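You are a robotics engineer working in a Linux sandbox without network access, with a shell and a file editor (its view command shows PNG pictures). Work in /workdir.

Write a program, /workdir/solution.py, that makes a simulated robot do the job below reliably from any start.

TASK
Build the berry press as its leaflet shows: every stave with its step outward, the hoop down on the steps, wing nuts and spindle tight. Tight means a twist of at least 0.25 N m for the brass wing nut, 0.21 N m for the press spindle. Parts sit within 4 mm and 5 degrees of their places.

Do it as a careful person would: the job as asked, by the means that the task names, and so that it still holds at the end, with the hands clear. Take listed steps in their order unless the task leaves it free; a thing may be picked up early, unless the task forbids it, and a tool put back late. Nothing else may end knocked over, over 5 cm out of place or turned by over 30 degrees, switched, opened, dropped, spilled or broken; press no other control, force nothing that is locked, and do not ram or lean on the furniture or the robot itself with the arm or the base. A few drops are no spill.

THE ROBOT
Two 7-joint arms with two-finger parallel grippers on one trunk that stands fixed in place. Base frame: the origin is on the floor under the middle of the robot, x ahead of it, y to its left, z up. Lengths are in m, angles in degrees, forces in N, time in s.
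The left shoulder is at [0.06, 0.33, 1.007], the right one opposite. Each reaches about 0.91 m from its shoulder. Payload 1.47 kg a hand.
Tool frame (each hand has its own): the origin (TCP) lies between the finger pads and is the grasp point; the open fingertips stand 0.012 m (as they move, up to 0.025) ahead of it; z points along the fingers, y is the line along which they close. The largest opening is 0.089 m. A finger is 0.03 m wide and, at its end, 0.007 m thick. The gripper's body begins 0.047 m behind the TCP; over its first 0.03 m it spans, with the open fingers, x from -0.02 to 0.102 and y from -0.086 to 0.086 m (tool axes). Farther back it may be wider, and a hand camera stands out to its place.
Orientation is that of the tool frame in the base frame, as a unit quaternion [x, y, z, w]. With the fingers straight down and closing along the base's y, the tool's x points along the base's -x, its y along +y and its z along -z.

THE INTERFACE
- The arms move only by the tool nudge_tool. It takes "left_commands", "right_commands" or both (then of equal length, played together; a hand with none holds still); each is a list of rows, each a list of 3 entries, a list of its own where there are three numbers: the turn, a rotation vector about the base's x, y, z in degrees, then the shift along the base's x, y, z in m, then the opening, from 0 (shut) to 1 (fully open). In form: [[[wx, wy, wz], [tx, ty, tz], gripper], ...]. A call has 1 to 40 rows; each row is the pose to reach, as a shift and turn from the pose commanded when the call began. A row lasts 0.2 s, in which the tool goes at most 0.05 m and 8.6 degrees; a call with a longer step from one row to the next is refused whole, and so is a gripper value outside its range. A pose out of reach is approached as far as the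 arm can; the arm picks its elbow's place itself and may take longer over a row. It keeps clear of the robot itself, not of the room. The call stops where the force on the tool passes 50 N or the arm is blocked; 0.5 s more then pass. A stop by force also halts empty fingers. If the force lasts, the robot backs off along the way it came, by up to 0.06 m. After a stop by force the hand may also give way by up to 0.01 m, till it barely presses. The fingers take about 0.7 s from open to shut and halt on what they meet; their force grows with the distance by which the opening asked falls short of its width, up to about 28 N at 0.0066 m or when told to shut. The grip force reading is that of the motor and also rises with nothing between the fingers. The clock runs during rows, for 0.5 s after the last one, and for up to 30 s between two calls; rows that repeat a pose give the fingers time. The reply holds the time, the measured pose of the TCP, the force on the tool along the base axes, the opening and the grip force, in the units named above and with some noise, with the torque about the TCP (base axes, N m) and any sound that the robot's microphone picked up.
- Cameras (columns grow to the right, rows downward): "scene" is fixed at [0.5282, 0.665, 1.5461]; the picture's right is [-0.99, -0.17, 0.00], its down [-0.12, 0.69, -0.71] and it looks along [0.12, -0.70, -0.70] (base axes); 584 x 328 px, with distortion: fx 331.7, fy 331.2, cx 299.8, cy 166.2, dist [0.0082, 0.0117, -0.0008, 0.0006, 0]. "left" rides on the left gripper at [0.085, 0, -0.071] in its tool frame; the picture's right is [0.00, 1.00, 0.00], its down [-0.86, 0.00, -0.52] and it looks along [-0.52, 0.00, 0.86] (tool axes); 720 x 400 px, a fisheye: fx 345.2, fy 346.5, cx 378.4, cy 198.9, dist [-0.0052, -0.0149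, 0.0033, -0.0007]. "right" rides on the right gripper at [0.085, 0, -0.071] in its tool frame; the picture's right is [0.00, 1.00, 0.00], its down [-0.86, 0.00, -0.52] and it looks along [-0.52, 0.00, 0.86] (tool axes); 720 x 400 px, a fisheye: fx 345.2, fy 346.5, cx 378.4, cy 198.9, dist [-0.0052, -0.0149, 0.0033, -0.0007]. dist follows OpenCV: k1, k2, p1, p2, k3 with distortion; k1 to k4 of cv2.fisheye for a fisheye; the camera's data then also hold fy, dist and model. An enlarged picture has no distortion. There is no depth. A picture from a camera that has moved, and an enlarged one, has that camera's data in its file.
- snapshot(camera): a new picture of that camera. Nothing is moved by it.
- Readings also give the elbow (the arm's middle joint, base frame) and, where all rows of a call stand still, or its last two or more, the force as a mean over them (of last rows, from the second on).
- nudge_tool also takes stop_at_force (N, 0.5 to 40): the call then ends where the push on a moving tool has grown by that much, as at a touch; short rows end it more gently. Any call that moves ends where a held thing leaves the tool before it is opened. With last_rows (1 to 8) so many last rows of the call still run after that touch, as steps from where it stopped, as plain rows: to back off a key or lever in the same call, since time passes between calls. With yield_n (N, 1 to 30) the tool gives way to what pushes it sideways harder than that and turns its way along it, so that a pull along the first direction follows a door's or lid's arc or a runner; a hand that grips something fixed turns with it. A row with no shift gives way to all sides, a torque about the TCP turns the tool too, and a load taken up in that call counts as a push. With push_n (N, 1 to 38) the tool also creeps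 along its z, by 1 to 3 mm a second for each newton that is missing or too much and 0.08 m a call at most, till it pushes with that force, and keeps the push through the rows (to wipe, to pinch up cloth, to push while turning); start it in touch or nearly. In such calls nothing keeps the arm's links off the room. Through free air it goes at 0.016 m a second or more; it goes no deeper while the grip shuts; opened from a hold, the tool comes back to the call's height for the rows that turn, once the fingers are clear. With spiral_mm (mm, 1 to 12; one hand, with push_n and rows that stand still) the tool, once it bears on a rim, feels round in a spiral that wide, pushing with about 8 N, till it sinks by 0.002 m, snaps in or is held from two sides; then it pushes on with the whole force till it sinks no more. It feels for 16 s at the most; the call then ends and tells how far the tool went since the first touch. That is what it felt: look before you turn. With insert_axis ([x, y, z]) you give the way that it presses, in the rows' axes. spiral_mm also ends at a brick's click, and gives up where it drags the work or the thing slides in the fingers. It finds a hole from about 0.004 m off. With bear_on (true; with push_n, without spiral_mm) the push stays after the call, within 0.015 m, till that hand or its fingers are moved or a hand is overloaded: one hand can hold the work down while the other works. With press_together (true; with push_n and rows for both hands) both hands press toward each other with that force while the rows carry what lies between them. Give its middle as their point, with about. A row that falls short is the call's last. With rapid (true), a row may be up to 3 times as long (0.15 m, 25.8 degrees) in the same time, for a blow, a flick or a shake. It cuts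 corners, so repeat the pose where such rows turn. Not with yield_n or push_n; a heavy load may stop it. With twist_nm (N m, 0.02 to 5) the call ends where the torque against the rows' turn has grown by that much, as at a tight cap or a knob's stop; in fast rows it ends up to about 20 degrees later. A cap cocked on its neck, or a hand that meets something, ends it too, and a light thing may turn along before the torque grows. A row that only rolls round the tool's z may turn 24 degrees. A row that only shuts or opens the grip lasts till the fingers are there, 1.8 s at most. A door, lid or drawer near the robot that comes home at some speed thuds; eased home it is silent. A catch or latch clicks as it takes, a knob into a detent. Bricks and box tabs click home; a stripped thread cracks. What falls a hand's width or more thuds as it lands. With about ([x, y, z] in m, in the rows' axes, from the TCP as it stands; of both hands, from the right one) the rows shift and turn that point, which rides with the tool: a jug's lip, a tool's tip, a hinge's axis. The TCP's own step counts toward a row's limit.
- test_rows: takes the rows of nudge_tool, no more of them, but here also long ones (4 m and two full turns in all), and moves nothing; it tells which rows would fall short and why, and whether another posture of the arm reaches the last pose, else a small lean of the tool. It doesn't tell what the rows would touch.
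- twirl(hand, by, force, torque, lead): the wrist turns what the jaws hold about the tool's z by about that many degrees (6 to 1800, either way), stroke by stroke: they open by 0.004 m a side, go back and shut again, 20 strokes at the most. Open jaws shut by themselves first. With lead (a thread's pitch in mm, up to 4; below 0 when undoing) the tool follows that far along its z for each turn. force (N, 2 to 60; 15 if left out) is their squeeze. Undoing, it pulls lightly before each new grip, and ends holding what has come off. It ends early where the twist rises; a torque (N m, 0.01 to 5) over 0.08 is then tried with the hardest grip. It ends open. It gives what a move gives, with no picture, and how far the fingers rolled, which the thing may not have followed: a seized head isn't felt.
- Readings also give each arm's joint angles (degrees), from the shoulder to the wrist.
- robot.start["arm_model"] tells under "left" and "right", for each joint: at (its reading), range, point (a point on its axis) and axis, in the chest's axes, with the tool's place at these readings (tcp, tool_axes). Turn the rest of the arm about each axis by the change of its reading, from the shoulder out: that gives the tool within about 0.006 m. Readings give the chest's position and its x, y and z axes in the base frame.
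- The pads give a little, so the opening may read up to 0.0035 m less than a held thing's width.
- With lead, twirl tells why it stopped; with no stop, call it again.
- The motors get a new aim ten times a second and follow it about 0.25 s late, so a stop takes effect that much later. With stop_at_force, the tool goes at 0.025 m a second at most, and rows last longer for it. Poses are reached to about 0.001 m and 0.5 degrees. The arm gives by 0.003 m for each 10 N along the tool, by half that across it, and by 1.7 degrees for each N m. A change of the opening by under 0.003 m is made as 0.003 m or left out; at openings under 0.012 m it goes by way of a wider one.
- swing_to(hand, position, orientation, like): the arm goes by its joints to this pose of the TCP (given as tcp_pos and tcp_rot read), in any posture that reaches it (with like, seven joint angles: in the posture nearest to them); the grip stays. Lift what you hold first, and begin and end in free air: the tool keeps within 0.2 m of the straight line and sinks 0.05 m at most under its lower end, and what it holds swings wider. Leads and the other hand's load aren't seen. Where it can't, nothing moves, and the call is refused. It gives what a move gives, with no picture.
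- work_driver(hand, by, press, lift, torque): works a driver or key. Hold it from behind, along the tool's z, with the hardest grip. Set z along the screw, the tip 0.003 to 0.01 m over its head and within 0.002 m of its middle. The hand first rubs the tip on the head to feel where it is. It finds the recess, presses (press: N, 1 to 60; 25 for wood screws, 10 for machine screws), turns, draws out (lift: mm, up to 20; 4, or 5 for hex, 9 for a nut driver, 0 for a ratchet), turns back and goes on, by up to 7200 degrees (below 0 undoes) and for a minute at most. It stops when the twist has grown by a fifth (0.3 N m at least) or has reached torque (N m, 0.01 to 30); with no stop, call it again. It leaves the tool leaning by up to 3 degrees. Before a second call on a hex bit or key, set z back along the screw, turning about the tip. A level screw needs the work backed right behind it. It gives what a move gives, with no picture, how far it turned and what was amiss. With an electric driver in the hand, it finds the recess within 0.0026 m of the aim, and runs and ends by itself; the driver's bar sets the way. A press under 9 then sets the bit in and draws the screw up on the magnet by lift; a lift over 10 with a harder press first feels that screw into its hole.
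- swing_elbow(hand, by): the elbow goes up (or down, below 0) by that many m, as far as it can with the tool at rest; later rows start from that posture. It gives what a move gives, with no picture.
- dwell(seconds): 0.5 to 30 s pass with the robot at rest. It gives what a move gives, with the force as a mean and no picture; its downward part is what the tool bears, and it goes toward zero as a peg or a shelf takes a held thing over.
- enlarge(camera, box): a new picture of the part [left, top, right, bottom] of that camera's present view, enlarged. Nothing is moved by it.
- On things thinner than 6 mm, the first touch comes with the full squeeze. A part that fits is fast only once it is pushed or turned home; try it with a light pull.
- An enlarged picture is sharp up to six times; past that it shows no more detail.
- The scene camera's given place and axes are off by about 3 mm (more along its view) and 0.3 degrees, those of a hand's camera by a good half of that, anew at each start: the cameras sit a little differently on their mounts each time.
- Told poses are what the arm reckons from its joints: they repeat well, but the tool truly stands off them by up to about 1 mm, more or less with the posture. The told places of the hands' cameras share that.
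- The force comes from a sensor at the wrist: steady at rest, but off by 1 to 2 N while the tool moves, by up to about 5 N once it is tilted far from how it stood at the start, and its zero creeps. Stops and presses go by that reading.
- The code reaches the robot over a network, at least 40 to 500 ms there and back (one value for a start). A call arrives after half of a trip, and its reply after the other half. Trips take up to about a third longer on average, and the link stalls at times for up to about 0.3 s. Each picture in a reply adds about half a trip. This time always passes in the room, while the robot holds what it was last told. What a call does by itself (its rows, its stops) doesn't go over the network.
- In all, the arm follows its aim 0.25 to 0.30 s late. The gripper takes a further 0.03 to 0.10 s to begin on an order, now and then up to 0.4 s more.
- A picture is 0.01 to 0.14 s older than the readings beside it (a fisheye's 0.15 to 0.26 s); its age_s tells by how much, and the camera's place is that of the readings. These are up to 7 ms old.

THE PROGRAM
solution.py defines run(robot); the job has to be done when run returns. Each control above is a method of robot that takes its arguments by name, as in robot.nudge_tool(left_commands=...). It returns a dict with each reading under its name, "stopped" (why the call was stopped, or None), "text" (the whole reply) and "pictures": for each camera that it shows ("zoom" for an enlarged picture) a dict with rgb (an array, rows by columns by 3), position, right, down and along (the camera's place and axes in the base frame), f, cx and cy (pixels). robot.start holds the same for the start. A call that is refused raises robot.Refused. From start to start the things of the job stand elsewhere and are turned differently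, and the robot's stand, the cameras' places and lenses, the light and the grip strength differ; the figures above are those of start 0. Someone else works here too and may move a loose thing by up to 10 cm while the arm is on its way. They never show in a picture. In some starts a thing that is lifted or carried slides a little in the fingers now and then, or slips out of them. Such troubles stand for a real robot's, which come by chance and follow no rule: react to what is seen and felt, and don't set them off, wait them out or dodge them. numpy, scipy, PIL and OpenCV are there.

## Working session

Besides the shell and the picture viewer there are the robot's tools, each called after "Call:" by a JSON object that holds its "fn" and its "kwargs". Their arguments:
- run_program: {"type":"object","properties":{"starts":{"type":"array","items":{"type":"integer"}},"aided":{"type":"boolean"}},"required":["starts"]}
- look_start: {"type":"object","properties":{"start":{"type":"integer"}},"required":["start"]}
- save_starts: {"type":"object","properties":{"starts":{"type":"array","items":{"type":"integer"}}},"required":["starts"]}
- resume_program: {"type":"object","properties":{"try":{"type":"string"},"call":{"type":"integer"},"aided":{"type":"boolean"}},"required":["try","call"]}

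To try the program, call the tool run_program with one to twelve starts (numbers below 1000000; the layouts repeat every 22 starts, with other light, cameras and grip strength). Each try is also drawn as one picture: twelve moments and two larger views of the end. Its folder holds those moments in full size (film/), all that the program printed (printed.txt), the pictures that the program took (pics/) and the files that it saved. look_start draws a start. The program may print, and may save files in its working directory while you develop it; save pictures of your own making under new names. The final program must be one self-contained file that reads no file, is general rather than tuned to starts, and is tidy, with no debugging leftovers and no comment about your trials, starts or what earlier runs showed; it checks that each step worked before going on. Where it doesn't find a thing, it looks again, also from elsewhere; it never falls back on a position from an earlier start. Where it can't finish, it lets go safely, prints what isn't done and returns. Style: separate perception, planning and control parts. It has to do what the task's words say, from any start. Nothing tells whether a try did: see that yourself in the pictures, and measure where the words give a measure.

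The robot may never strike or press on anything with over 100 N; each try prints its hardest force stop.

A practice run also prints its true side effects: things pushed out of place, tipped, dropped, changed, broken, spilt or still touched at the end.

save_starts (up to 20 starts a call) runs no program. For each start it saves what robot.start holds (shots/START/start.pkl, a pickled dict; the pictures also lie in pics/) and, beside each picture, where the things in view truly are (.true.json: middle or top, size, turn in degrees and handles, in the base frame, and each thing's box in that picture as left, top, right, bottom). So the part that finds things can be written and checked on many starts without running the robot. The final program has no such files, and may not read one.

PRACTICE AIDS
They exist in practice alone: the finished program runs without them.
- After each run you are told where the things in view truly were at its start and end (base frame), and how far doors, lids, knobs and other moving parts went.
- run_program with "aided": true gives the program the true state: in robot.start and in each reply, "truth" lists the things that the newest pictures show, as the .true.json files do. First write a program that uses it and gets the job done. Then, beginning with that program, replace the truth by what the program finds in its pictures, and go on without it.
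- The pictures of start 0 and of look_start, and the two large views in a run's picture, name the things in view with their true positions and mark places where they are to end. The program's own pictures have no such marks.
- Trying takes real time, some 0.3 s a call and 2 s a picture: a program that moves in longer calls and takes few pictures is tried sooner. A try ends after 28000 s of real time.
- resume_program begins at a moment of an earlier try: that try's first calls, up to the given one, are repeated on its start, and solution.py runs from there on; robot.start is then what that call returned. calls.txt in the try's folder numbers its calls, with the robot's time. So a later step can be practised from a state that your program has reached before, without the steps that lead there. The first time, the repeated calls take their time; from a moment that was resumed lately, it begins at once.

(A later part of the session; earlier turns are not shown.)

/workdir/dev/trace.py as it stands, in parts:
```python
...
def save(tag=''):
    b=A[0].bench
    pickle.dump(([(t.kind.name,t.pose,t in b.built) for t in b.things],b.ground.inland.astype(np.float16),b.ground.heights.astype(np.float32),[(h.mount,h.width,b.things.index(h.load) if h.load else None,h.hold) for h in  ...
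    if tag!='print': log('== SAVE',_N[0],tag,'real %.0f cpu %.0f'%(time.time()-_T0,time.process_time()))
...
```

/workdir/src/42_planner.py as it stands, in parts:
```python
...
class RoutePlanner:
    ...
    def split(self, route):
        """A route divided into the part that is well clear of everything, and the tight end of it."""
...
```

View /workdir/runs/034_start264/film.png

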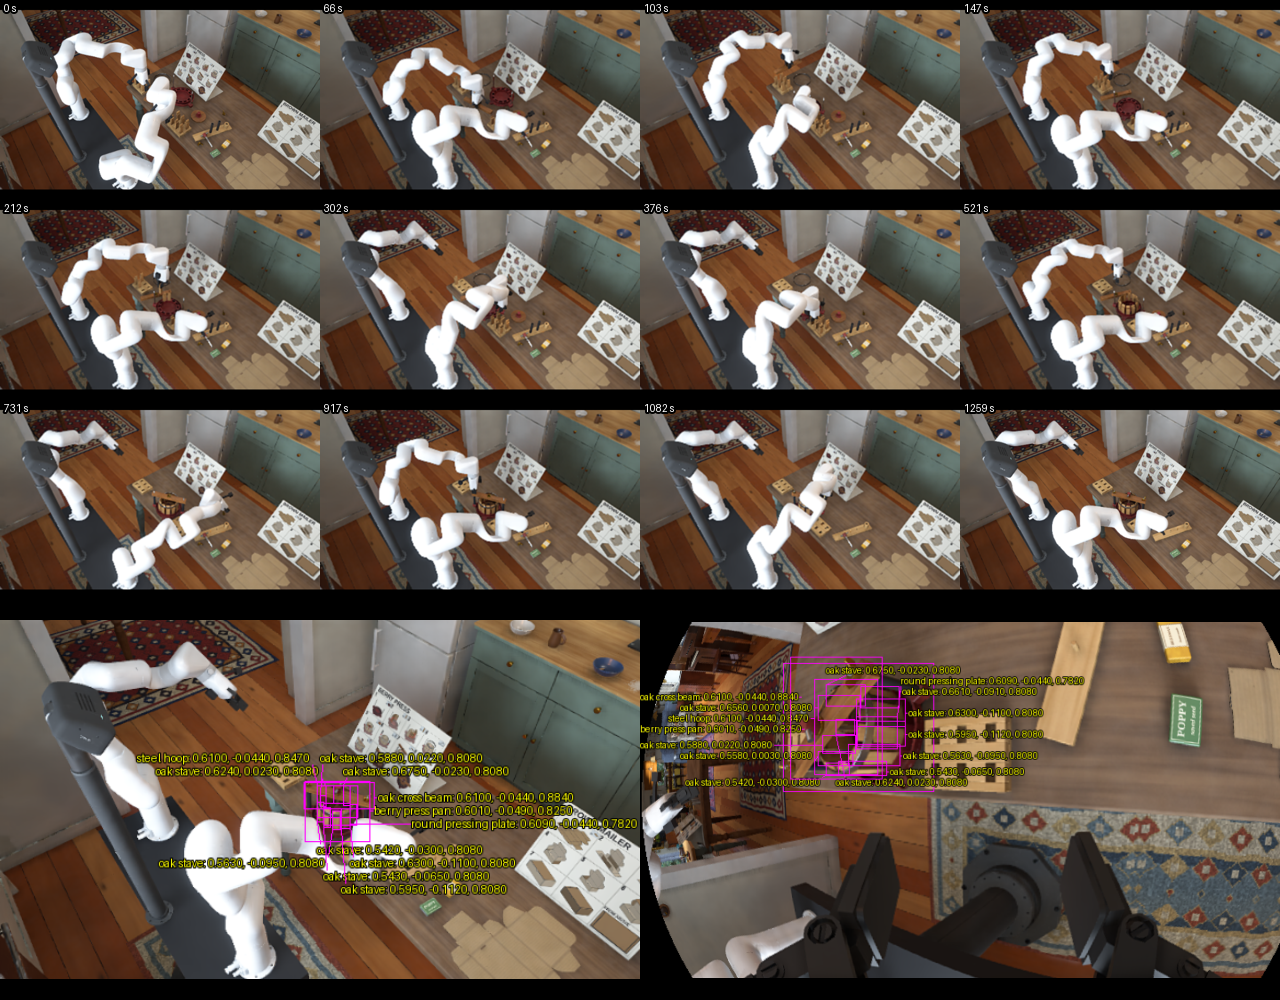

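```bash
cd /workdir && cat > dev/last.py <<'E'
import sys,glob,os,re
from PIL import Image, ImageDraw
runs=sorted(sum((glob.glob(f'runs/{p}*') for p in sys.argv[2:]),[]))
which=int(sys.argv[1]); S=400; C=4
im=Image.new('RGB',(S*C,S*((len(runs)+C-1)//C)))
for k,r in enumerate(runs):
    pics=sorted(glob.glob(r+'/pics/*_zoom.png'),key=lambda p:int(os.path.basename(p).split('_')[0]))
    t=Image.open(pics[which]).convert('RGB').resize((S,S),Image.LANCZOS)
    ImageDraw.Draw(t).text((4,4),os.path.basename(r),fill='yellow')
    im.paste(t,(S*(k%C),S*(k//C)))
im.save('tmp/m.png')
E
python dev/last.py -1 034
```

```text
(no output)
```

View /workdir/tmp/m.png

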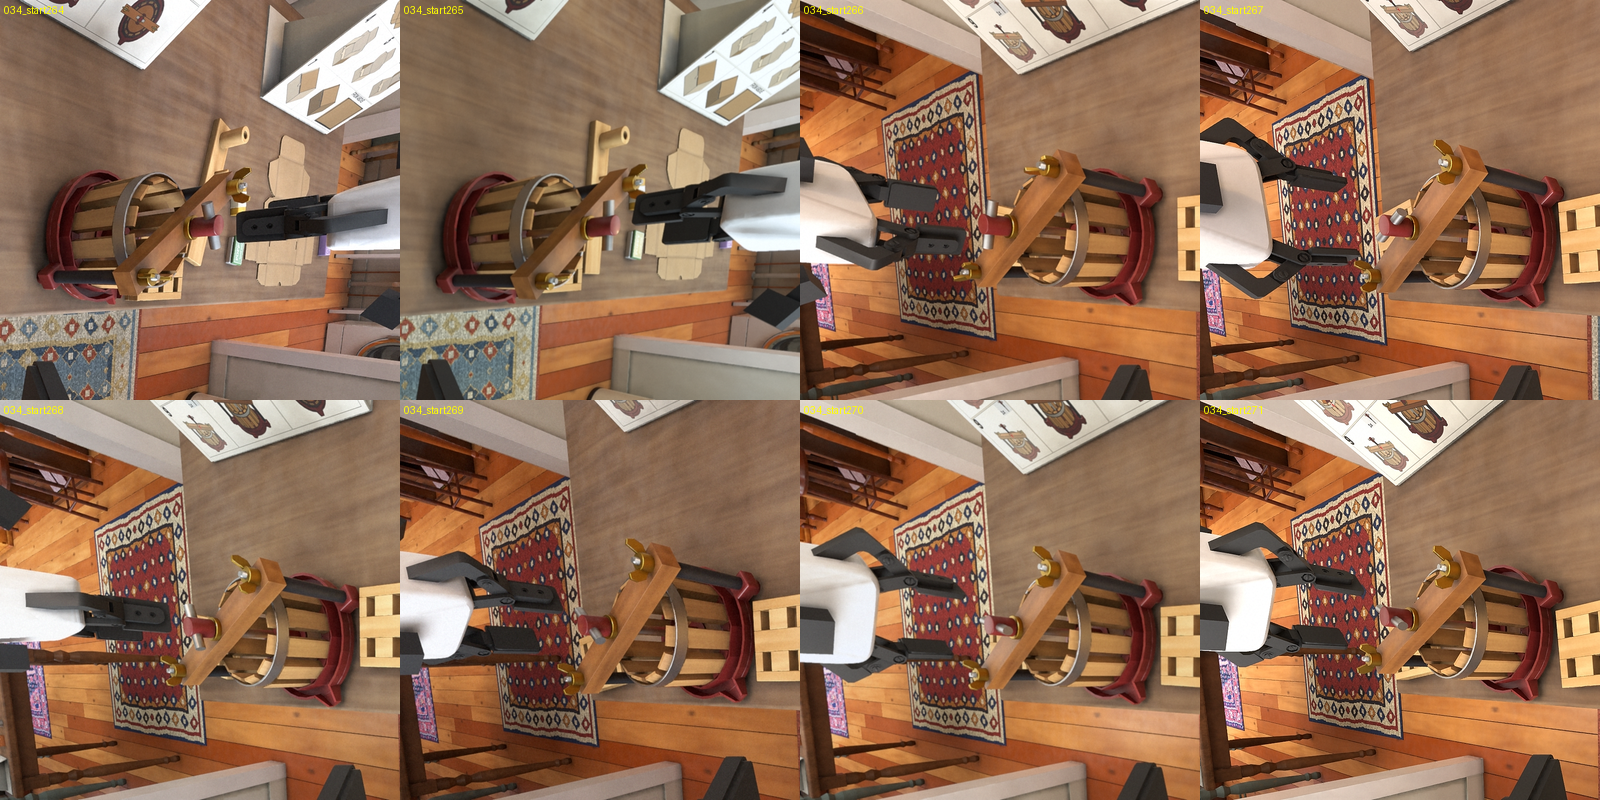

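Call:
{"fn": "run_program", "kwargs": {"starts": [272,273,274,275,276,277,278]}}

```text
start 272: the program ran to its end; ended at 1236 s after 535 calls; force stops 0; side effects: none; picture: runs/035_start272/film.png
truly, at the start (base frame, m): berry press pan middle [0.737, 0.1, 0.825], turned -97.0 degrees; oak stave middle [0.55, 0.377, 0.8], turned 5.0 degrees; oak stave middle [0.554, 0.329, 0.8], turned 5.0 degrees; oak stave middle [0.558, 0.281, 0.8], turned 5.0 degrees; oak stave middle [0.606, 0.382, 0.8], turned 5.0 degrees; oak stave middle [0.61, 0.334, 0.8], turned 5.0 degrees; oak stave middle [0.614, 0.286, 0.8], turned 5.0 degrees; oak stave middle [0.545, -0.077, 0.8], turned 178.0 degrees; oak stave middle [0.543, -0.125, 0.8], turned 178.0 degrees; oak stave middle [0.541, -0.173, 0.8], turned 178.0 degrees; oak stave middle [0.6, -0.079, 0.8], turned 178.0 degrees; oak stave middle [0.599, -0.127, 0.8], turned 178.0 degrees; oak stave middle [0.597, -0.175, 0.8], turned 178.0 degrees; steel hoop middle [0.754, 0.349, 0.748], turned 166.0 degrees; round pressing plate middle [0.721, -0.141, 0.766], turned 20.0 degrees; oak cross beam middle [0.557, 0.091, 0.754], turned -79.0 degrees
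truly, at the end (base frame, m): berry press pan middle [0.603, 0.049, 0.825], turned -60.0 degrees; oak stave middle [0.678, 0.072, 0.808], turned -74.0 degrees; oak stave middle [0.562, 0.102, 0.808], turned 45.0 degrees; oak stave middle [0.629, 0.121, 0.808], turned -15.0 degrees; oak stave middle [0.544, 0.071, 0.808], turned 76.0 degrees; oak stave middle [0.593, 0.12, 0.808], turned 15.0 degrees; oak stave middle [0.66, 0.103, 0.808], turned -44.0 degrees; oak stave middle [0.678, 0.036, 0.808], turned -105.0 degrees; oak stave middle [0.63, -0.013, 0.808], turned -165.0 degrees; oak stave middle [0.563, 0.004, 0.808], turned 135.0 degrees; oak stave middle [0.545, 0.035, 0.808], turned 106.0 degrees; oak stave middle [0.661, 0.005, 0.808], turned -135.0 degrees; oak stave middle [0.594, -0.014, 0.808], turned 165.0 degrees; steel hoop middle [0.613, 0.053, 0.847], turned 108.0 degrees; round pressing plate middle [0.612, 0.054, 0.782], turned 16.0 degrees; oak cross beam middle [0.612, 0.053, 0.884], turned -60.0 degrees
The berry press is built.

start 273: the program ran to its end; ended at 1242 s after 553 calls; force stops 0; side effects: none; picture: runs/035_start273/film.png
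truly, at the start (base frame, m): berry press pan middle [0.705, 0.022, 0.825], turned -89.0 degrees; oak stave middle [0.548, 0.296, 0.8], turned -2.0 degrees; oak stave middle [0.546, 0.248, 0.8], turned -2.0 degrees; oak stave middle [0.545, 0.2, 0.8], turned -2.0 degrees; oak stave middle [0.604, 0.294, 0.8], turned -2.0 degrees; oak stave middle [0.602, 0.246, 0.8], turned -2.0 degrees; oak stave middle [0.601, 0.198, 0.8], turned -2.0 degrees; oak stave middle [0.565, -0.188, 0.8], turned -172.0 degrees; oak stave middle [0.572, -0.236, 0.8], turned -172.0 degrees; oak stave middle [0.578, -0.283, 0.8], turned -172.0 degrees; oak stave middle [0.621, -0.18, 0.8], turned -172.0 degrees; oak stave middle [0.627, -0.228, 0.8], turned -172.0 degrees; oak stave middle [0.634, -0.275, 0.8], turned -172.0 degrees; steel hoop middle [0.727, 0.28, 0.748], turned 2.0 degrees; round pressing plate middle [0.772, -0.196, 0.766], turned -92.0 degrees; oak cross beam middle [0.542, 0.018, 0.754], turned -89.0 degrees
truly, at the end (base frame, m): berry press pan middle [0.596, -0.052, 0.825], turned -50.0 degrees; oak stave middle [0.667, -0.017, 0.808], turned -65.0 degrees; oak stave middle [0.547, -0.006, 0.808], turned 55.0 degrees; oak stave middle [0.61, 0.023, 0.808], turned -5.0 degrees; oak stave middle [0.535, -0.039, 0.808], turned 85.0 degrees; oak stave middle [0.575, 0.017, 0.808], turned 24.0 degrees; oak stave middle [0.644, 0.011, 0.808], turned -35.0 degrees; oak stave middle [0.673, -0.052, 0.808], turned -95.0 degrees; oak stave middle [0.633, -0.109, 0.808], turned -156.0 degrees; oak stave middle [0.564, -0.102, 0.808], turned 145.0 degrees; oak stave middle [0.541, -0.075, 0.808], turned 115.0 degrees; oak stave middle [0.66, -0.086, 0.808], turned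 -125.0 degrees; oak stave middle [0.597, -0.115, 0.808], turned 175.0 degrees; steel hoop middle [0.605, -0.046, 0.847], turned -44.0 degrees; round pressing plate middle [0.604, -0.046, 0.782], turned -17.0 degrees; oak cross beam middle [0.604, -0.046, 0.884], turned -50.0 degrees
The berry press is built.

start 274: the program ran to its end; ended at 1148 s after 544 calls; force stops 0; side effects: none; picture: runs/035_start274/film.png
truly, at the start (base frame, m): berry press pan middle [0.691, -0.005, 0.825], turned -86.0 degrees; oak stave middle [0.533, 0.277, 0.8], turned 0.0 degrees; oak stave middle [0.533, 0.229, 0.8], turned 0.0 degrees; oak stave middle [0.533, 0.181, 0.8], turned 0.0 degrees; oak stave middle [0.589, 0.276, 0.8], turned 0.0 degrees; oak stave middle [0.589, 0.228, 0.8], turned 0.0 degrees; oak stave middle [0.589, 0.18, 0.8], turned 0.0 degrees; oak stave middle [0.54, -0.197, 0.8], turned 178.0 degrees; oak stave middle [0.539, -0.245, 0.8], turned 178.0 degrees; oak stave middle [0.537, -0.292, 0.8], turned 178.0 degrees; oak stave middle [0.596, -0.198, 0.8], turned 178.0 degrees; oak stave middle [0.595, -0.246, 0.8], turned 178.0 degrees; oak stave middle [0.593, -0.294, 0.8], turned 178.0 degrees; steel hoop middle [0.776, 0.261, 0.748], turned -1.0 degrees; round pressing plate middle [0.73, -0.223, 0.766], turned 175.0 degrees; oak cross beam middle [0.515, 0.001, 0.754], turned -89.0 degrees
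truly, at the end (base frame, m): berry press pan middle [0.599, -0.07, 0.825], turned -62.0 degrees; oak stave middle [0.675, -0.051, 0.808], turned -77.0 degrees; oak stave middle [0.561, -0.015, 0.808], turned 43.0 degrees; oak stave middle [0.628, 0.0, 0.808], turned -17.0 degrees; oak stave middle [0.542, -0.045, 0.808], turned 73.0 degrees; oak stave middle [0.592, 0.002, 0.808], turned 13.0 degrees; oak stave middle [0.659, -0.019, 0.808], turned -48.0 degrees; oak stave middle [0.674, -0.087, 0.808], turned -107.0 degrees; oak stave middle [0.622, -0.133, 0.808], turned -168.0 degrees; oak stave middle [0.556, -0.113, 0.808], turned 133.0 degrees; oak stave middle [0.54, -0.081, 0.808], turned 102.0 degrees; oak stave middle [0.654, -0.117, 0.808], turned -138.0 degrees; oak stave middle [0.587, -0.132, 0.808], turned 162.0 degrees; steel hoop middle [0.607, -0.066, 0.847], turned -34.0 degrees; round pressing plate middle [0.608, -0.065, 0.782], turned 143.0 degrees; oak cross beam middle [0.608, -0.066, 0.884], turned -63.0 degrees
Setback: the stave did not come along.
The berry press is built.

start 275: the program ran to its end; ended at 968 s after 437 calls; force stops 0; side effects: press nut is still touched; picture: runs/035_start275/film.png
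truly, at the start (base frame, m): berry press pan middle [0.751, 0.102, 0.825], turned -91.0 degrees; oak stave middle [0.561, 0.401, 0.8], turned -12.0 degrees; oak stave middle [0.551, 0.354, 0.8], turned -12.0 degrees; oak stave middle [0.541, 0.307, 0.8], turned -12.0 degrees; oak stave middle [0.616, 0.39, 0.8], turned -12.0 degrees; oak stave middle [0.606, 0.343, 0.8], turned -12.0 degrees; oak stave middle [0.596, 0.296, 0.8], turned -12.0 degrees; oak stave middle [0.549, -0.088, 0.8], turned 173.0 degrees; oak stave middle [0.543, -0.136, 0.8], turned 173.0 degrees; oak stave middle [0.537, -0.183, 0.8], turned 173.0 degrees; oak stave middle [0.604, -0.095, 0.8], turned 173.0 degrees; oak stave middle [0.598, -0.143, 0.8], turned 173.0 degrees; oak stave middle [0.592, -0.19, 0.8], turned 173.0 degrees; steel hoop middle [0.783, 0.356, 0.748], turned 61.0 degrees; round pressing plate middle [0.729, -0.157, 0.766], turned -7.0 degrees; oak cross beam middle [0.568, 0.085, 0.754], turned -85.0 degrees
truly, at the end (base frame, m): berry press pan middle [0.596, 0.04, 0.825], turned -68.0 degrees; oak stave middle [0.674, 0.052, 0.808], turned -83.0 degrees; oak stave middle [0.564, 0.1, 0.808], turned 36.0 degrees; oak stave middle [0.633, 0.107, 0.808], turned -23.0 degrees; oak stave middle [0.542, 0.071, 0.808], turned 66.0 degrees; oak stave middle [0.597, 0.113, 0.808], turned 7.0 degrees; oak stave middle [0.661, 0.085, 0.808], turned -53.0 degrees; oak stave middle [0.669, 0.016, 0.808], turned -113.0 degrees; oak stave middle [0.613, -0.025, 0.808], turned -173.0 degrees; oak stave middle [0.55, 0.003, 0.808], turned 127.0 degrees; oak stave middle [0.537, 0.036, 0.808], turned 97.0 degrees; oak stave middle [0.647, -0.012, 0.808], turned -143.0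 degrees; oak stave middle [0.578, -0.02, 0.808], turned 157.0 degrees; steel hoop middle [0.605, 0.045, 0.847], turned -3.0 degrees; round pressing plate middle [0.606, 0.044, 0.782], turned 8.0 degrees; oak cross beam middle [0.605, 0.044, 0.884], turned -69.0 degrees
Setback: the beam slipped out of the fingers.
Setback: the wing nut is not where it was.
Setback: the arm does not reach that far.
Stopped, because there is no room to put the wing nut down. Not done: wing nut 2, spindle.

start 276: the program ran to its end; ended at 1274 s after 533 calls; force stops 0; side effects: none; picture: runs/035_start276/film.png
truly, at the start (base frame, m): berry press pan middle [0.754, 0.064, 0.825], turned -91.0 degrees; oak stave middle [0.556, 0.331, 0.8], turned 0.0 degrees; oak stave middle [0.556, 0.283, 0.8], turned 0.0 degrees; oak stave middle [0.557, 0.235, 0.8], turned 0.0 degrees; oak stave middle [0.612, 0.331, 0.8], turned 0.0 degrees; oak stave middle [0.612, 0.283, 0.8], turned 0.0 degrees; oak stave middle [0.613, 0.235, 0.8], turned 0.0 degrees; oak stave middle [0.548, -0.124, 0.8], turned -174.0 degrees; oak stave middle [0.553, -0.172, 0.8], turned -174.0 degrees; oak stave middle [0.558, -0.219, 0.8], turned -174.0 degrees; oak stave middle [0.604, -0.118, 0.8], turned -174.0 degrees; oak stave middle [0.609, -0.166, 0.8], turned -174.0 degrees; oak stave middle [0.614, -0.214, 0.8], turned -174.0 degrees; steel hoop middle [0.782, 0.32, 0.748], turned -97.0 degrees; round pressing plate middle [0.787, -0.192, 0.766], turned -39.0 degrees; oak cross beam middle [0.566, 0.067, 0.754], turned -96.0 degrees
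truly, at the end (base frame, m): berry press pan middle [0.595, 0.04, 0.825], turned -60.0 degrees; oak stave middle [0.67, 0.063, 0.808], turned -75.0 degrees; oak stave middle [0.554, 0.093, 0.808], turned 45.0 degrees; oak stave middle [0.621, 0.112, 0.808], turned -15.0 degrees; oak stave middle [0.537, 0.062, 0.808], turned 75.0 degrees; oak stave middle [0.585, 0.112, 0.808], turned 15.0 degrees; oak stave middle [0.652, 0.094, 0.808], turned -45.0 degrees; oak stave middle [0.671, 0.027, 0.808], turned -104.0 degrees; oak stave middle [0.622, -0.022, 0.808], turned -165.0 degrees; oak stave middle [0.555, -0.004, 0.808], turned 136.0 degrees; oak stave middle [0.537, 0.027, 0.808], turned 105.0 degrees; oak stave middle [0.653, -0.004, 0.808], turned -135.0 degrees; oak stave middle [0.586, -0.022, 0.808], turned 165.0 degrees; steel hoop middle [0.604, 0.046, 0.847], turned -150.0 degrees; round pressing plate middle [0.605, 0.045, 0.782], turned -15.0 degrees; oak cross beam middle [0.604, 0.044, 0.884], turned -60.0 degrees
The berry press is built.

start 277: the program ran to its end; ended at 1361 s after 548 calls; force stops 0; side effects: none; picture: runs/035_start277/film.png
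truly, at the start (base frame, m): berry press pan middle [0.766, 0.088, 0.825], turned -89.0 degrees; oak stave middle [0.574, 0.384, 0.8], turned -15.0 degrees; oak stave middle [0.561, 0.338, 0.8], turned -15.0 degrees; oak stave middle [0.549, 0.291, 0.8], turned -15.0 degrees; oak stave middle [0.628, 0.369, 0.8], turned -15.0 degrees; oak stave middle [0.615, 0.323, 0.8], turned -15.0 degrees; oak stave middle [0.603, 0.276, 0.8], turned -15.0 degrees; oak stave middle [0.561, -0.114, 0.8], turned -179.0 degrees; oak stave middle [0.561, -0.162, 0.8], turned -179.0 degrees; oak stave middle [0.562, -0.21, 0.8], turned -179.0 degrees; oak stave middle [0.617, -0.113, 0.8], turned -179.0 degrees; oak stave middle [0.617, -0.161, 0.8], turned -179.0 degrees; oak stave middle [0.618, -0.209, 0.8], turned -179.0 degrees; steel hoop middle [0.757, 0.366, 0.748], turned 95.0 degrees; round pressing plate middle [0.751, -0.152, 0.766], turned 12.0 degrees; oak cross beam middle [0.607, 0.083, 0.754], turned -87.0 degrees
truly, at the end (base frame, m): berry press pan middle [0.602, 0.026, 0.825], turned -62.0 degrees; oak stave middle [0.678, 0.046, 0.808], turned -77.0 degrees; oak stave middle [0.563, 0.081, 0.808], turned 43.0 degrees; oak stave middle [0.631, 0.097, 0.808], turned -18.0 degrees; oak stave middle [0.544, 0.051, 0.808], turned 73.0 degrees; oak stave middle [0.595, 0.098, 0.808], turned 13.0 degrees; oak stave middle [0.661, 0.077, 0.808], turned -48.0 degrees; oak stave middle [0.676, 0.01, 0.808], turned -107.0 degrees; oak stave middle [0.625, -0.037, 0.808], turned -167.0 degrees; oak stave middle [0.559, -0.016, 0.808], turned 133.0 degrees; oak stave middle [0.542, 0.015, 0.808], turned 103.0 degrees; oak stave middle [0.657, -0.021, 0.808],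 turned -137.0 degrees; oak stave middle [0.589, -0.036, 0.808], turned 163.0 degrees; steel hoop middle [0.61, 0.031, 0.847], turned 37.0 degrees; round pressing plate middle [0.611, 0.029, 0.782], turned 37.0 degrees; oak cross beam middle [0.61, 0.031, 0.884], turned -62.0 degrees
Setback: the wing nut slipped out of the fingers.
The berry press is built.

start 278: the program ran to its end; ended at 1248 s after 549 calls; force stops 0; side effects: none; picture: runs/035_start278/film.png
truly, at the start (base frame, m): berry press pan middle [0.73, 0.0, 0.825], turned -90.0 degrees; oak stave middle [0.571, 0.338, 0.8], turned 0.0 degrees; oak stave middle [0.571, 0.29, 0.8], turned 0.0 degrees; oak stave middle [0.57, 0.242, 0.8], turned 0.0 degrees; oak stave middle [0.627, 0.337, 0.8], turned 0.0 degrees; oak stave middle [0.627, 0.289, 0.8], turned 0.0 degrees; oak stave middle [0.626, 0.242, 0.8], turned 0.0 degrees; oak stave middle [0.586, -0.185, 0.8], turned -172.0 degrees; oak stave middle [0.593, -0.232, 0.8], turned -172.0 degrees; oak stave middle [0.599, -0.28, 0.8], turned -172.0 degrees; oak stave middle [0.642, -0.177, 0.8], turned -172.0 degrees; oak stave middle [0.648, -0.225, 0.8], turned -172.0 degrees; oak stave middle [0.655, -0.272, 0.8], turned -172.0 degrees; steel hoop middle [0.787, 0.247, 0.748], turned -154.0 degrees; round pressing plate middle [0.838, -0.252, 0.766], turned 175.0 degrees; oak cross beam middle [0.567, 0.03, 0.754], turned -86.0 degrees
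truly, at the end (base frame, m): berry press pan middle [0.591, 0.0, 0.825], turned -58.0 degrees; oak stave middle [0.666, 0.026, 0.808], turned -73.0 degrees; oak stave middle [0.532, 0.021, 0.808], turned 77.0 degrees; oak stave middle [0.615, 0.073, 0.808], turned -13.0 degrees; oak stave middle [0.549, 0.053, 0.808], turned 48.0 degrees; oak stave middle [0.579, 0.072, 0.808], turned 17.0 degrees; oak stave middle [0.647, 0.056, 0.808], turned -43.0 degrees; oak stave middle [0.667, -0.01, 0.808], turned -103.0 degrees; oak stave middle [0.62, -0.061, 0.808], turned -163.0 degrees; oak stave middle [0.552, -0.045, 0.808], turned 137.0 degrees; oak stave middle [0.533, -0.015, 0.808], turned 107.0 degrees; oak stave middle [0.65, -0.042, 0.808], turned -133.0 degrees; oak stave middle [0.584, -0.062, 0.808], turned 167.0 degrees; steel hoop middle [0.6, 0.006, 0.847], turned -148.0 degrees; round pressing plate middle [0.599, 0.006, 0.782], turned -163.0 degrees; oak cross beam middle [0.6, 0.005, 0.884], turned -58.0 degrees
The berry press is built.
```

```bash
cd /workdir && tail -32 runs/035_start275/calls.txt | tr '\n' ';' ; echo; ls runs/035_start275/pics/*.png | tail -14; cat > dev/tail.py <<'E'
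import sys,glob,os,json
from PIL import Image, ImageDraw
r=glob.glob(f'runs/{sys.argv[1]}*')[0]; a,b=int(sys.argv[2]),int(sys.argv[3]); S=400; C=4
pics=sorted(glob.glob(r+'/pics/*_zoom.png'),key=lambda p:int(os.path.basename(p).split('_')[0]))[a:b or None]
im=Image.new('RGB',(S*C,S*((len(pics)+C-1)//C)))
for k,p in enumerate(pics):
    t=Image.open(p).convert('RGB').resize((S,S),Image.LANCZOS)
    j=json.load(open(p[:-3]+'json'))
    ImageDraw.Draw(t).text((4,4),os.path.basename(p)+' '+str([round(x,3) for x in j.get('position',[])]),fill='yellow')
    im.paste(t,(S*(k%C),S*(k//C)))
im.save('tmp/m.png')
E
python dev/tail.py 035_start275 -12 0
```

```text
406 863.7 s nudge_tool;407 863.9 s enlarge;408 864.0 s enlarge;409 869.3 s nudge_tool;410 874.2 s nudge_tool;411 874.3 s enlarge;412 879.3 s nudge_tool;413 879.4 s enlarge;414 882.2 s nudge_tool;415 882.2 s enlarge;416 893.0 s nudge_tool;417 893.1 s enlarge;418 894.2 s nudge_tool;419 897.7 s nudge_tool;420 899.1 s nudge_tool;421 900.9 s nudge_tool;422 906.2 s nudge_tool;423 906.5 s enlarge;424 906.6 s enlarge;425 908.7 s nudge_tool;426 911.3 s nudge_tool;427 929.3 s nudge_tool;428 929.4 s enlarge;429 929.6 s enlarge;430 934.1 s nudge_tool;431 938.8 s nudge_tool;432 938.9 s enlarge;433 939.1 s enlarge;434 943.0 s nudge_tool;435 943.1 s enlarge;436 943.3 s enlarge;437 968.1 s nudge_tool;
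runs/035_start275/pics/454_zoom.png
runs/035_start275/pics/455_zoom.png
runs/035_start275/pics/458_zoom.png
runs/035_start275/pics/460_zoom.png
runs/035_start275/pics/462_zoom.png
runs/035_start275/pics/465_zoom.png
runs/035_start275/pics/471_zoom.png
runs/035_start275/pics/472_zoom.png
runs/035_start275/pics/476_zoom.png
runs/035_start275/pics/477_zoom.png
runs/035_start275/pics/480_zoom.png
runs/035_start275/pics/481_zoom.png
runs/035_start275/pics/484_zoom.png
runs/035_start275/pics/485_zoom.png
```

```bash
cd /workdir && cat src/42_planner.py
```

```text
class Relief:
    """The heights of everything on the table, grown by a series of margins (in millimetres)."""

    PATCH = Patch((0.3, -0.75), (1.1, 0.65), MM)
    MARGINS = (0, 1, 2, 3, 5, 8, 12, 20)

    def __init__(self, ground, things):
        self.ground = ground
        heights = cv2.resize(ground.heights.astype(np.float32), self.PATCH.size[::-1], interpolation=cv2.INTER_NEAREST)
        for thing in things:
            points = apply(thing.pose, thing.shape.skin)
            np.maximum.at(heights, self.PATCH.cells(points), points[:, 2].astype(np.float32))
        self.levels = {0: heights}
        for less, margin in zip(self.MARGINS, self.MARGINS[1:]):
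            heights = cv2.dilate(heights, disc(margin - less))
            self.levels[margin] = heights + 0.5 * MM + (margin - 0.5) * MM * ramp(heights - TABLE, 0.012, 0.06)

    def rise(self, points, margin):
        """How far the points have to rise to be clear by the margin."""
        return (self.levels[margin][self.PATCH.cells(points)] - points[:, 2]).max()

    def clearance(self, points):
        """The widest margin by which the points are clear; 0 if they are not."""
        cells, heights = np.ravel_multi_index(self.PATCH.cells(points), self.PATCH.size), points[:, 2]
        for margin in self.MARGINS[:0:-1]:
            within = self.levels[margin].take(cells) > heights
            if not within.any():
                return margin
            cells, heights = cells[within], heights[within]
        return 0


@functools.cache
def hand_points(width, opening):
    """Points on the gripper, in the tool frame, as it goes between two openings."""
    return np.vstack([gripper_shape(round(opening / MM)).skin, gripper_shape(round(width / MM)).points])


def load_points(shape, hold):
    """Points on a held part, in the tool frame, with room for it to slide in the fingers."""
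    points = apply(hold, shape.skin[::3])
    return np.vstack([points, points - 12 * MM * hold[:3, 2]])


def forearm_points(posture):
    """Points under the wrist and the forearm."""
    return np.vstack([circle(0.045, -0.05, 8) + point for point in np.linspace(posture.wrist, posture.elbow, 6)[:4]])


def is_sound(shape, hold, width):
    """Whether both pads, and nothing else of the hand, meet a part at an opening."""
    points = apply(hold, shape.skin)
    x, y, z = points.T
    y = y[(np.abs(x) < 12.5 * MM) & (z < fingertip(width) - 2.8 * MM) & (np.abs(y) < width / 2 + 2 * MM)]
    return len(y) > 0 and np.ptp(y) > width - 0.7 * MM and not gripper_shape(round(width / MM) + 3).contains(points)


HOVER = 25 * MM
Grasp = collections.namedtuple("Grasp", "tool width opening")
Transfer = collections.namedtuple("Transfer", "cost arm grasp start end approach retreat")


class GraspPlanner:
    """Chooses the arm and the grasp with which a part gets from where it is to one of the poses where it should be."""

    DEPTHS = ((9, 0), (14, 0.3), (5, 0.8), (2, 3))
    OFFSETS = ((0, 0), (-5, 0.6), (5, 0.6), (-9, 1.6), (9, 1.6))
    GAPS = ((14, 0), (7, 1.2))
    STEEPEST_PICK, STEEPEST_PUT = 65, 100
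    LEAST_CROWDING = 0.3
    VIEWING = 0.06

    def __init__(self, relief, arms, kind, entry, grips=None):
        """`entry` is the height from which the part is lowered."""
        self.relief, self.arms, self.kind, self.entry = relief, arms, kind, entry
        self.grips = grips or kind.grips
        choices = itertools.product(self.DEPTHS, self.OFFSETS, self.GAPS)
        self.variants = sorted((sum(cost for _, cost in choice), *(size * MM for size, _ in choice)) for choice in choices)

    def best(self, starts, ends, shunned=()):
        """The cheapest transfer, or None. Tool poses near the `shunned` ones cost extra."""
        best = Transfer(np.inf, *[None] * 6)
        starts = [start @ twin for start in starts for twin in self.kind.twins]
        for grip in self.grips:
            if grip.cost + 3 * self.LEAST_CROWDING < best.cost:
                best = self._improved(best, self._approaches(grip, starts, ends), grip.width, shunned)
        return best if best.arm else None

    def _improved(self, best, approaches, width, shunned):
        for cost, arm, basis, picks, puts in sorted(approaches, key=lambda a: a[3][0][0] + a[4][0][0]):
            for extra, depth, offset, gap in self.variants:
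                spare = best.cost - cost - extra
                if picks[0][0] + puts[0][0] + 2 * self.LEAST_CROWDING >= spare:
                    break
                grasp = Grasp(basis @ shift([offset, 0, depth - fingertip(width)]), width, width + gap)
                pick_cost, pick = self._roomiest(grasp, picks, spare - puts[0][0], shunned)
                put_cost, put = self._roomiest(grasp, puts, spare - pick_cost, shunned) if pick is not None else (0, None)
                approach = None if put is None else self._way_out(arm, grasp, pick, self.VIEWING)
                retreat = None if approach is None else self._way_out(arm, grasp, put, self.entry)
                if retreat is not None:
                    best = Transfer(cost + extra + pick_cost + put_cost, arm, grasp, pick, put, approach, retreat)
        return best

    def best_end(self, arm, grasp, ends):
        """The best of the poses in which to leave a part that is already held, or None."""
        tilts = [(angle_between(pose[:3, :3] @ grasp.tool[:3, 2], -Z), pose) for pose in ends]
        options = [(tilt, pose) for tilt, pose in tilts if tilt < self.STEEPEST_PUT]
        return self._roomiest(grasp, self._stances(arm, grasp.tool, options, self.entry), np.inf, ())[1]

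    def _approaches(self, grip, starts, ends):
        point, line, width, cost = grip
        for sign, angle in itertools.product((1, -1), np.arange(0, 360, 7.5)):
            basis = frame(point, sign * line, apply(turn(line * angle), -Y if abs(line[2]) > 0.9 else -Z))
            upper = [[(angle_between(pose[:3, :3] @ basis[:3, 2], -Z), pose) for pose in poses
                      if -pose[2, :3] @ basis[:3, 2] > np.cos(np.radians(limit)) and abs(pose[2, :3] @ line) < 0.45]
                     for poses, limit in ((starts, self.STEEPEST_PICK), (ends, self.STEEPEST_PUT))]
            usual = basis @ shift(Z * (self.DEPTHS[0][0] * MM - fingertip(width)))
            for arm in self.arms if all(upper) else ():
                picks = self._stances(arm, usual, upper[0], self.VIEWING)
                puts = picks and self._stances(arm, usual, upper[1], self.entry)
                if puts:
                    yield cost, arm, basis, picks, puts

    def _stances(self, arm, hold, options, rise):
        """Those of the part's poses at which the arm can hold it this way, with their costs, the cheapest first."""
        stances = []
        for tilt, pose in options:
            tool = pose @ hold
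            low = arm.posture(tool)
            high = low and arm.posture(lifted(tool, rise), low.joints[6])
            if high and self.relief.rise(forearm_points(low), 20) < 0:
                stances.append(((tilt / 40) ** 2 + 0.5 * max(low.strain, high.strain), pose))
        return sorted(stances, key=lambda stance: stance[0])

    def _roomiest(self, grasp, stances, limit, shunned):
        best = None
        for cost, pose in stances:
            if cost + self.LEAST_CROWDING >= limit:
                break
            tool = pose @ grasp.tool
            room = self.relief.clearance(apply(tool, hand_points(grasp.width, grasp.opening)))
            cost += 6 / room + sum(apart(tool, other) < 0.03 and norm(tool - other) < 0.3 for other in shunned) if room else np.inf
            if cost < limit:
                limit, best = cost, pose
        return limit, best

    def _way_out(self, arm, grasp, pose, rise):
        """The shift, in the tool frame, by which the open hand gets clear of the part; None if the grasp is not sound."""
        tool = pose @ grasp.tool
        if not (arm.posture(tool) and arm.posture(lifted(tool, rise)) and is_sound(self.kind.shape, inverse(grasp.tool), grasp.width)):
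            return None
        own = hand_points(grasp.width, grasp.opening)
        for direction in (tool[2, :3], -Z):
            steps = [tool @ shift(direction * length) for length in np.linspace(0, self.VIEWING, 5)]
            if arm.posture(steps[-1]) and not any(self._touches(step, grasp.opening, pose)
                                                  or self.relief.rise(apply(step, own), 1) > 0 for step in steps):
                points = np.vstack([hand_points(grasp.width, grasp.width), load_points(self.kind.shape, inverse(grasp.tool))])
                free = self.kind is PAN or RoutePlanner(self.relief, arm, points).can_leave(lifted(tool, rise))
                return shift(direction * self.VIEWING) if free else None
        return None

    def _touches(self, tool, opening, pose):
        return gripper_shape(round(opening / MM)).contains(apply(inverse(tool) @ pose, self.kind.shape.skin))


def sweep(start, end, laps):
    """Poses from one tool pose to another that swing and roll the tool separately; `laps` adds full rolls."""
    def parts(pose):
        swing = unit(np.cross(-Z, pose[:3, 2])) * angle_between(-Z, pose[:3, 2])
        return np.array([*pose[:3, 3], *swing, heading((turn(-swing) @ pose)[:3, 0])])

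    first, change = parts(start), parts(end) - parts(start)
    change[6] = wrapped(change[6]) + 360 * laps
    count = int(max(norm(change[:3]) / 0.04, norm(change[3:]) / 7)) + 1
    blends = first + np.linspace(0, 1, count + 1)[1:, None] * change
    return [shift(blend[:3]) @ turn(blend[3:6]) @ tool_pose(Z * 0, blend[6]) for blend in blends]


class RoutePlanner:
    """Finds a way for a hand: up, across over everything, and down."""

    MARGINS = ((20, 12), (12, 5), (8, 2))

    def __init__(self, relief, arm, points):
        """`points` lie on the hand and on what it holds, in the tool frame."""
        self.relief, self.arm, self.points = relief, arm, points

    def best(self, start, end, roll):
        """Poses that lead from one tool pose, with the last joint at `roll`, to another; None if there is no way."""
        goal = self.arm.posture(end)
        if goal is None:
            return None
        rooms = [self.relief.clearance(apply(pose, self.points)) for pose in (start, end)]
        for (margin, tightest), inward, rise in itertools.product(self.MARGINS, (0, 0.05, 0.12), np.arange(0, 0.33, 0.015)):
            height = max(start[2, 3], end[2, 3]) + rise
            up, down = self._climb(start, height, inward), self._climb(end, height, inward)[::-1]
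            for across in sorted((sweep(up[-1], down[0], laps) for laps in (-1, 0, 1)), key=len)[:2]:
                legs = ([up[-1], *across], margin), (up, min(tightest, rooms[0])), (down, min(tightest, rooms[1]))
                if all(self._clear(*leg) for leg in legs) and abs(self._final_roll(up[1:] + across + down, roll) - goal.joints[6]) < 45:
                    return up[1:] + across + down[1:]
        return None

    def split(self, route):
        """A route divided into the part that is well clear of everything, and the tight end of it."""
        tail = [route[-1]]
        for count in range(len(route) - 1, 0, -1):
            for pose in interpolate(route[count], route[count - 1], 0.005):
                if self.relief.rise(apply(tail[-1], self.points), 12) <= 0:
                    return [*route[:count], tail[-1]], [*route[count:]] * (len(tail) > 1)
                tail.append(pose)
        return route[:1], route[1:]

    def way_up(self, pose):
        return self._climb(pose, pose[2, 3] + max(0, self.relief.rise(apply(pose, self.points), 12)) + 0.03, 0)

    def can_leave(self, pose):
        return self._clear(self.way_up(pose), min(3, self.relief.clearance(apply(pose, self.points))))

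    def _climb(self, pose, height, inward):
        """The corners of a way up that leans toward the shoulder where the arm would get too short."""
        corners, depth = [pose], pose[2, 3] - apply(pose, self.points)[:, 2].min()
        for level in np.linspace(pose[2, 3], height, int((height - pose[2, 3]) / 0.02) + 2)[1:]:
            lower, straight = pose, lifted(pose, level - pose[2, 3])
            pose = self.arm.leaned_into_reach(straight, depth)
            if not np.allclose(pose, straight):
                corners.append(lower)
        return [*corners, pose, shift(self.arm.inward(pose) * inward) @ pose]

    def _clear(self, poses, margin):
        steps = (pose for pair in zip(poses, poses[1:]) for pose in interpolate(*pair, 0.022, 8))
        return not margin or all(self.relief.rise(apply(pose, self.points), margin) <= 0 for pose in steps)

    def _final_roll(self, poses, roll):
        for pose in poses:
            posture = self.arm.posture(pose, roll)
            if posture is None or self.relief.rise(forearm_points(posture), 12) > 0:
                return np.inf
            roll = posture.joints[6]
        return roll


class DragPlanner:
    """Plans how the pan, too heavy to lift, is slid to where the hands reach all of it from above.

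    Drawn by a point off its middle, it swings in behind that point like a trailer.
    """

    FOOT_RADIUS = 0.1
    OUTLINE = np.vstack([circle(0.1), box((-0.126, 0.126), (-0.014, 0.014), [0])])

    def __init__(self, relief, arms, pan, staves):
        self.relief, self.arms, self.pan, self.staves = relief, arms, pan, staves

    def slid(self, pinch, pulls):
        """The poses of the pan after each of the straight pulls on a point of it."""
        lever = self.pan.pose[:3, :3] @ (pinch * [1, 1, 0])
        skew = np.radians(wrapped(heading(lever) - heading(pulls.T)))
        decay = np.exp(-norm(pulls, axis=1) * norm(lever) / (lever @ lever + self.FOOT_RADIUS ** 2))
        swings = turns(Z, np.degrees(2 * np.arctan(np.tan(skew / 2) * decay) - skew))
        poses = np.tile(self.pan.pose, (len(pulls), 1, 1))
        poses[:, :3, :3] = swings @ self.pan.pose[:3, :3]
        poses[:, :3, 3] += lever + pulls - swings @ lever
        return poses

    def awkwardness(self, poses):
        """For each pose of the pan, how far it is from easy reach and how much its rods crowd the staves in the racks."""
        def placed(points):
            return points @ poses[:, :3, :3].transpose(0, 2, 1) + poses[:, None, :3, 3]

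        def reach(points, arms):
            return np.min([norm((points - arm.shoulder)[..., :2], axis=2) for arm in arms], 0).max(1)

        rods, pockets = placed(RODS), placed(circle(POCKET_RADIUS, 0, 12))
        beyond = [reach(rods, self.arms[1:]) - 0.65, 4 * (reach(rods, self.arms) - 0.67), reach(pockets, self.arms) - 0.66]
        gaps = [norm(apply(inverse(stave.pose), rods)[..., :2] / [0.055, 0.09], axis=2) for stave in self.staves]
        inland = self.relief.ground.inland[Ground.PATCH.cells(placed(self.OUTLINE))].min(1)
        return ((np.maximum(beyond, 0) ** 2).sum(0) / 0.03 ** 2 + sum(ramp(gap, 1.1, 0.7).sum(1) for gap in gaps)
                + 200 * ramp(inland, 0.012, 0))

    def best(self, arm):
        """A grasp and the poses through which it takes the pan; None where no pull is worth it."""
        pulls = box(np.arange(-0.26, 0.1, 0.008), np.arange(-0.16, 0.161, 0.01), [0])
        pulls = pulls[norm(pulls, axis=1) > 0.02]
        skin = PAN.shape.skin[(PAN.shape.skin[:, 2] < 0.008) & (norm(PAN.shape.skin, axis=1) > 0.085)] + 4 * MM * Z
        limit, best = self.awkwardness(self.pan.pose[None])[0] - 1.5, None
        options = [(self.awkwardness(self.slid(grip.point, pulls)) + 2 * norm(pulls, axis=1), grip) for grip in PAN.grips]
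        for costs, grip in sorted(options, key=lambda option: option[0].min()):
            for k in np.argsort(costs)[:(costs < limit).sum()]:
                way = self.slid(grip.point, np.linspace(0, pulls[k], int(norm(pulls[k]) / 0.008) + 2))
                if self.relief.rise(apply(way[-1], skin), 8) < 0 and all(self.relief.rise(apply(pose, skin), 2) < 0 for pose in way[:2:-1]):
                    transfer = GraspPlanner(self.relief, [arm], PAN, GraspPlanner.VIEWING, grips=[grip]).best([way[0]], [way[-1]])
                    if transfer and costs[k] + 0.2 * transfer.cost < limit:
                        limit, best = costs[k] + 0.2 * transfer.cost, (transfer, way)
                    break
        return best


def steady_rests(kind):
    """The ways in which a part can safely be left on the table, the handiest first. Nuts and beams right themselves from a slant."""
    slanted = [NUT.resting(turn(X * pitch)) for pitch in (0, 25, 90, 128)]
    return {TUBE: kind.rests[::-1], SPINDLE: kind.rests[1:2], NUT: slanted,
            BEAM: [*BEAM.rests, BEAM.resting(turn(X * 22))]}.get(kind, kind.rests)


def unhandiness(relief, arm, spot):
    """How far a spot on the table is from an arm's easy reach, how crowded, and how near to the edge."""
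    crowding = max(0, relief.rise(circle(0.03) + spot, 20)) + max(0, relief.rise(circle(0.06, 0.04) + spot, 20))
    return max(0.58, norm((spot - arm.shoulder)[:2])) + 2 * crowding + 2 * max(0, 0.1 - relief.ground.from_edge(spot))


def resting_places(part, rest, relief, arm, count, margin=12):
    """For each of some free spots, the nearest and handiest first, the poses in which a part can be left there."""
    spots = [spot for spot in Patch((0.5, -0.55), (0.88, 0.4), 0.02).points(TABLE).reshape(-1, 3) if relief.ground.from_edge(spot) > 0.035]
    skin, places = part.shape.skin[::5], {}
    for spot in sorted(spots, key=lambda spot: unhandiness(relief, arm, spot) + 0.4 * norm(spot - part.middle)):
        if len(places) < count and all(norm(spot - other) > 3 * margin * MM for other in places):
            poses = [shift(spot - TABLE * Z) @ turn(Z * yaw) @ rest for yaw in range(0, 360, 20 if margin > 8 else 10)]
            poses = [pose for pose in poses if relief.ground.from_edge(apply(pose, part.shape.corners)) > 0
                     and relief.rise(apply(pose, skin), margin) < 2 * MM]
            if poses:
                places[tuple(spot)] = poses
    return list(places.values())


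def plan_ferry(relief, arms, part, ends, entry, shunned):
    """A transfer to a free spot from which a part can go on to one of the ends, else just to a handier one; or None."""
    kind, fallback = part.kind, None
    arm = min(arms, key=lambda arm: norm(part.middle + ends[0][:3, 3] - 2 * arm.shoulder))
    for rest in steady_rests(kind):
        for poses in resting_places(part, rest, relief, arm, 5):
            poses = [pose for pose in poses if pose[0, 2] < 0.3 and norm(apply(pose - part.pose, kind.shape.middle)) > 0.03]
            first = GraspPlanner(relief, arms, kind, HOVER).best([part.pose], poses, shunned)
            if first and GraspPlanner(relief, arms, kind, entry).best([first.end], ends):
                return first
            fallback = fallback or first
        if fallback:
            break
    return fallback


def gap_between(first, second):
    return first.shape.distance(apply(inverse(first.pose) @ second.pose, second.shape.skin[::10])).min()


def plan_removal(relief, arms, part, neighbour):
    """A transfer that takes a part well away from its neighbour; or None."""
    arm = min(arms, key=lambda arm: norm(part.middle - arm.shoulder))
    poses = sum(resting_places(part, steady_rests(part.kind)[0], relief, arm, 14), [])
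    return GraspPlanner(relief, arms, part.kind, HOVER).best(
        [part.pose], [pose for pose in poses if gap_between(part.at(pose), neighbour) > 0.045])


def plan_push(relief, arm, part):
    """The tool poses between which shut fingers push a part that cannot be grasped to a handier spot; or None."""
    skin, foot = apply(part.pose, part.shape.skin), np.array([*part.middle[:2], TABLE])
    touching = max(0, relief.rise(skin, 1)) + MM
    pushes = [bearing(angle) * length for angle in range(0, 360, 15) for length in (0.03, 0.06, 0.1, 0.15)]
    for push in sorted(pushes, key=lambda push: unhandiness(relief, arm, foot + push) + 20 * max(0, relief.rise(skin + push, 12))):
        if (relief.ground.from_edge(skin + push) < 0.02
                or any(relief.rise(skin + step, 1) > touching for step in np.linspace(0, 1.2 * push, 20))):
            continue
        behind = unit(push) * (((skin - foot) @ unit(push)).min() - 0.016)
        for side in (1, -1):
            start = frame(foot + behind + Z * (fingertip(0) + 2 * HOVER), side * push, -Z)
            start = lifted(arm.leaned_into_reach(start, fingertip(0), 50), -2 * HOVER)
            steps = [shift(step) @ start for step in np.linspace(0, push + 0.009 * unit(push), 20)]
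            rise = max(relief.rise(apply(step, hand_points(MM, MM)), 3) for step in steps) + MM
            if TABLE + rise < skin[:, 2].max() - 7 * MM and arm.posture(steps[0]) and arm.posture(lifted(steps[-1], 2 * HOVER)):
                return lifted(steps[0], rise), lifted(steps[-1], rise)
    return None
```

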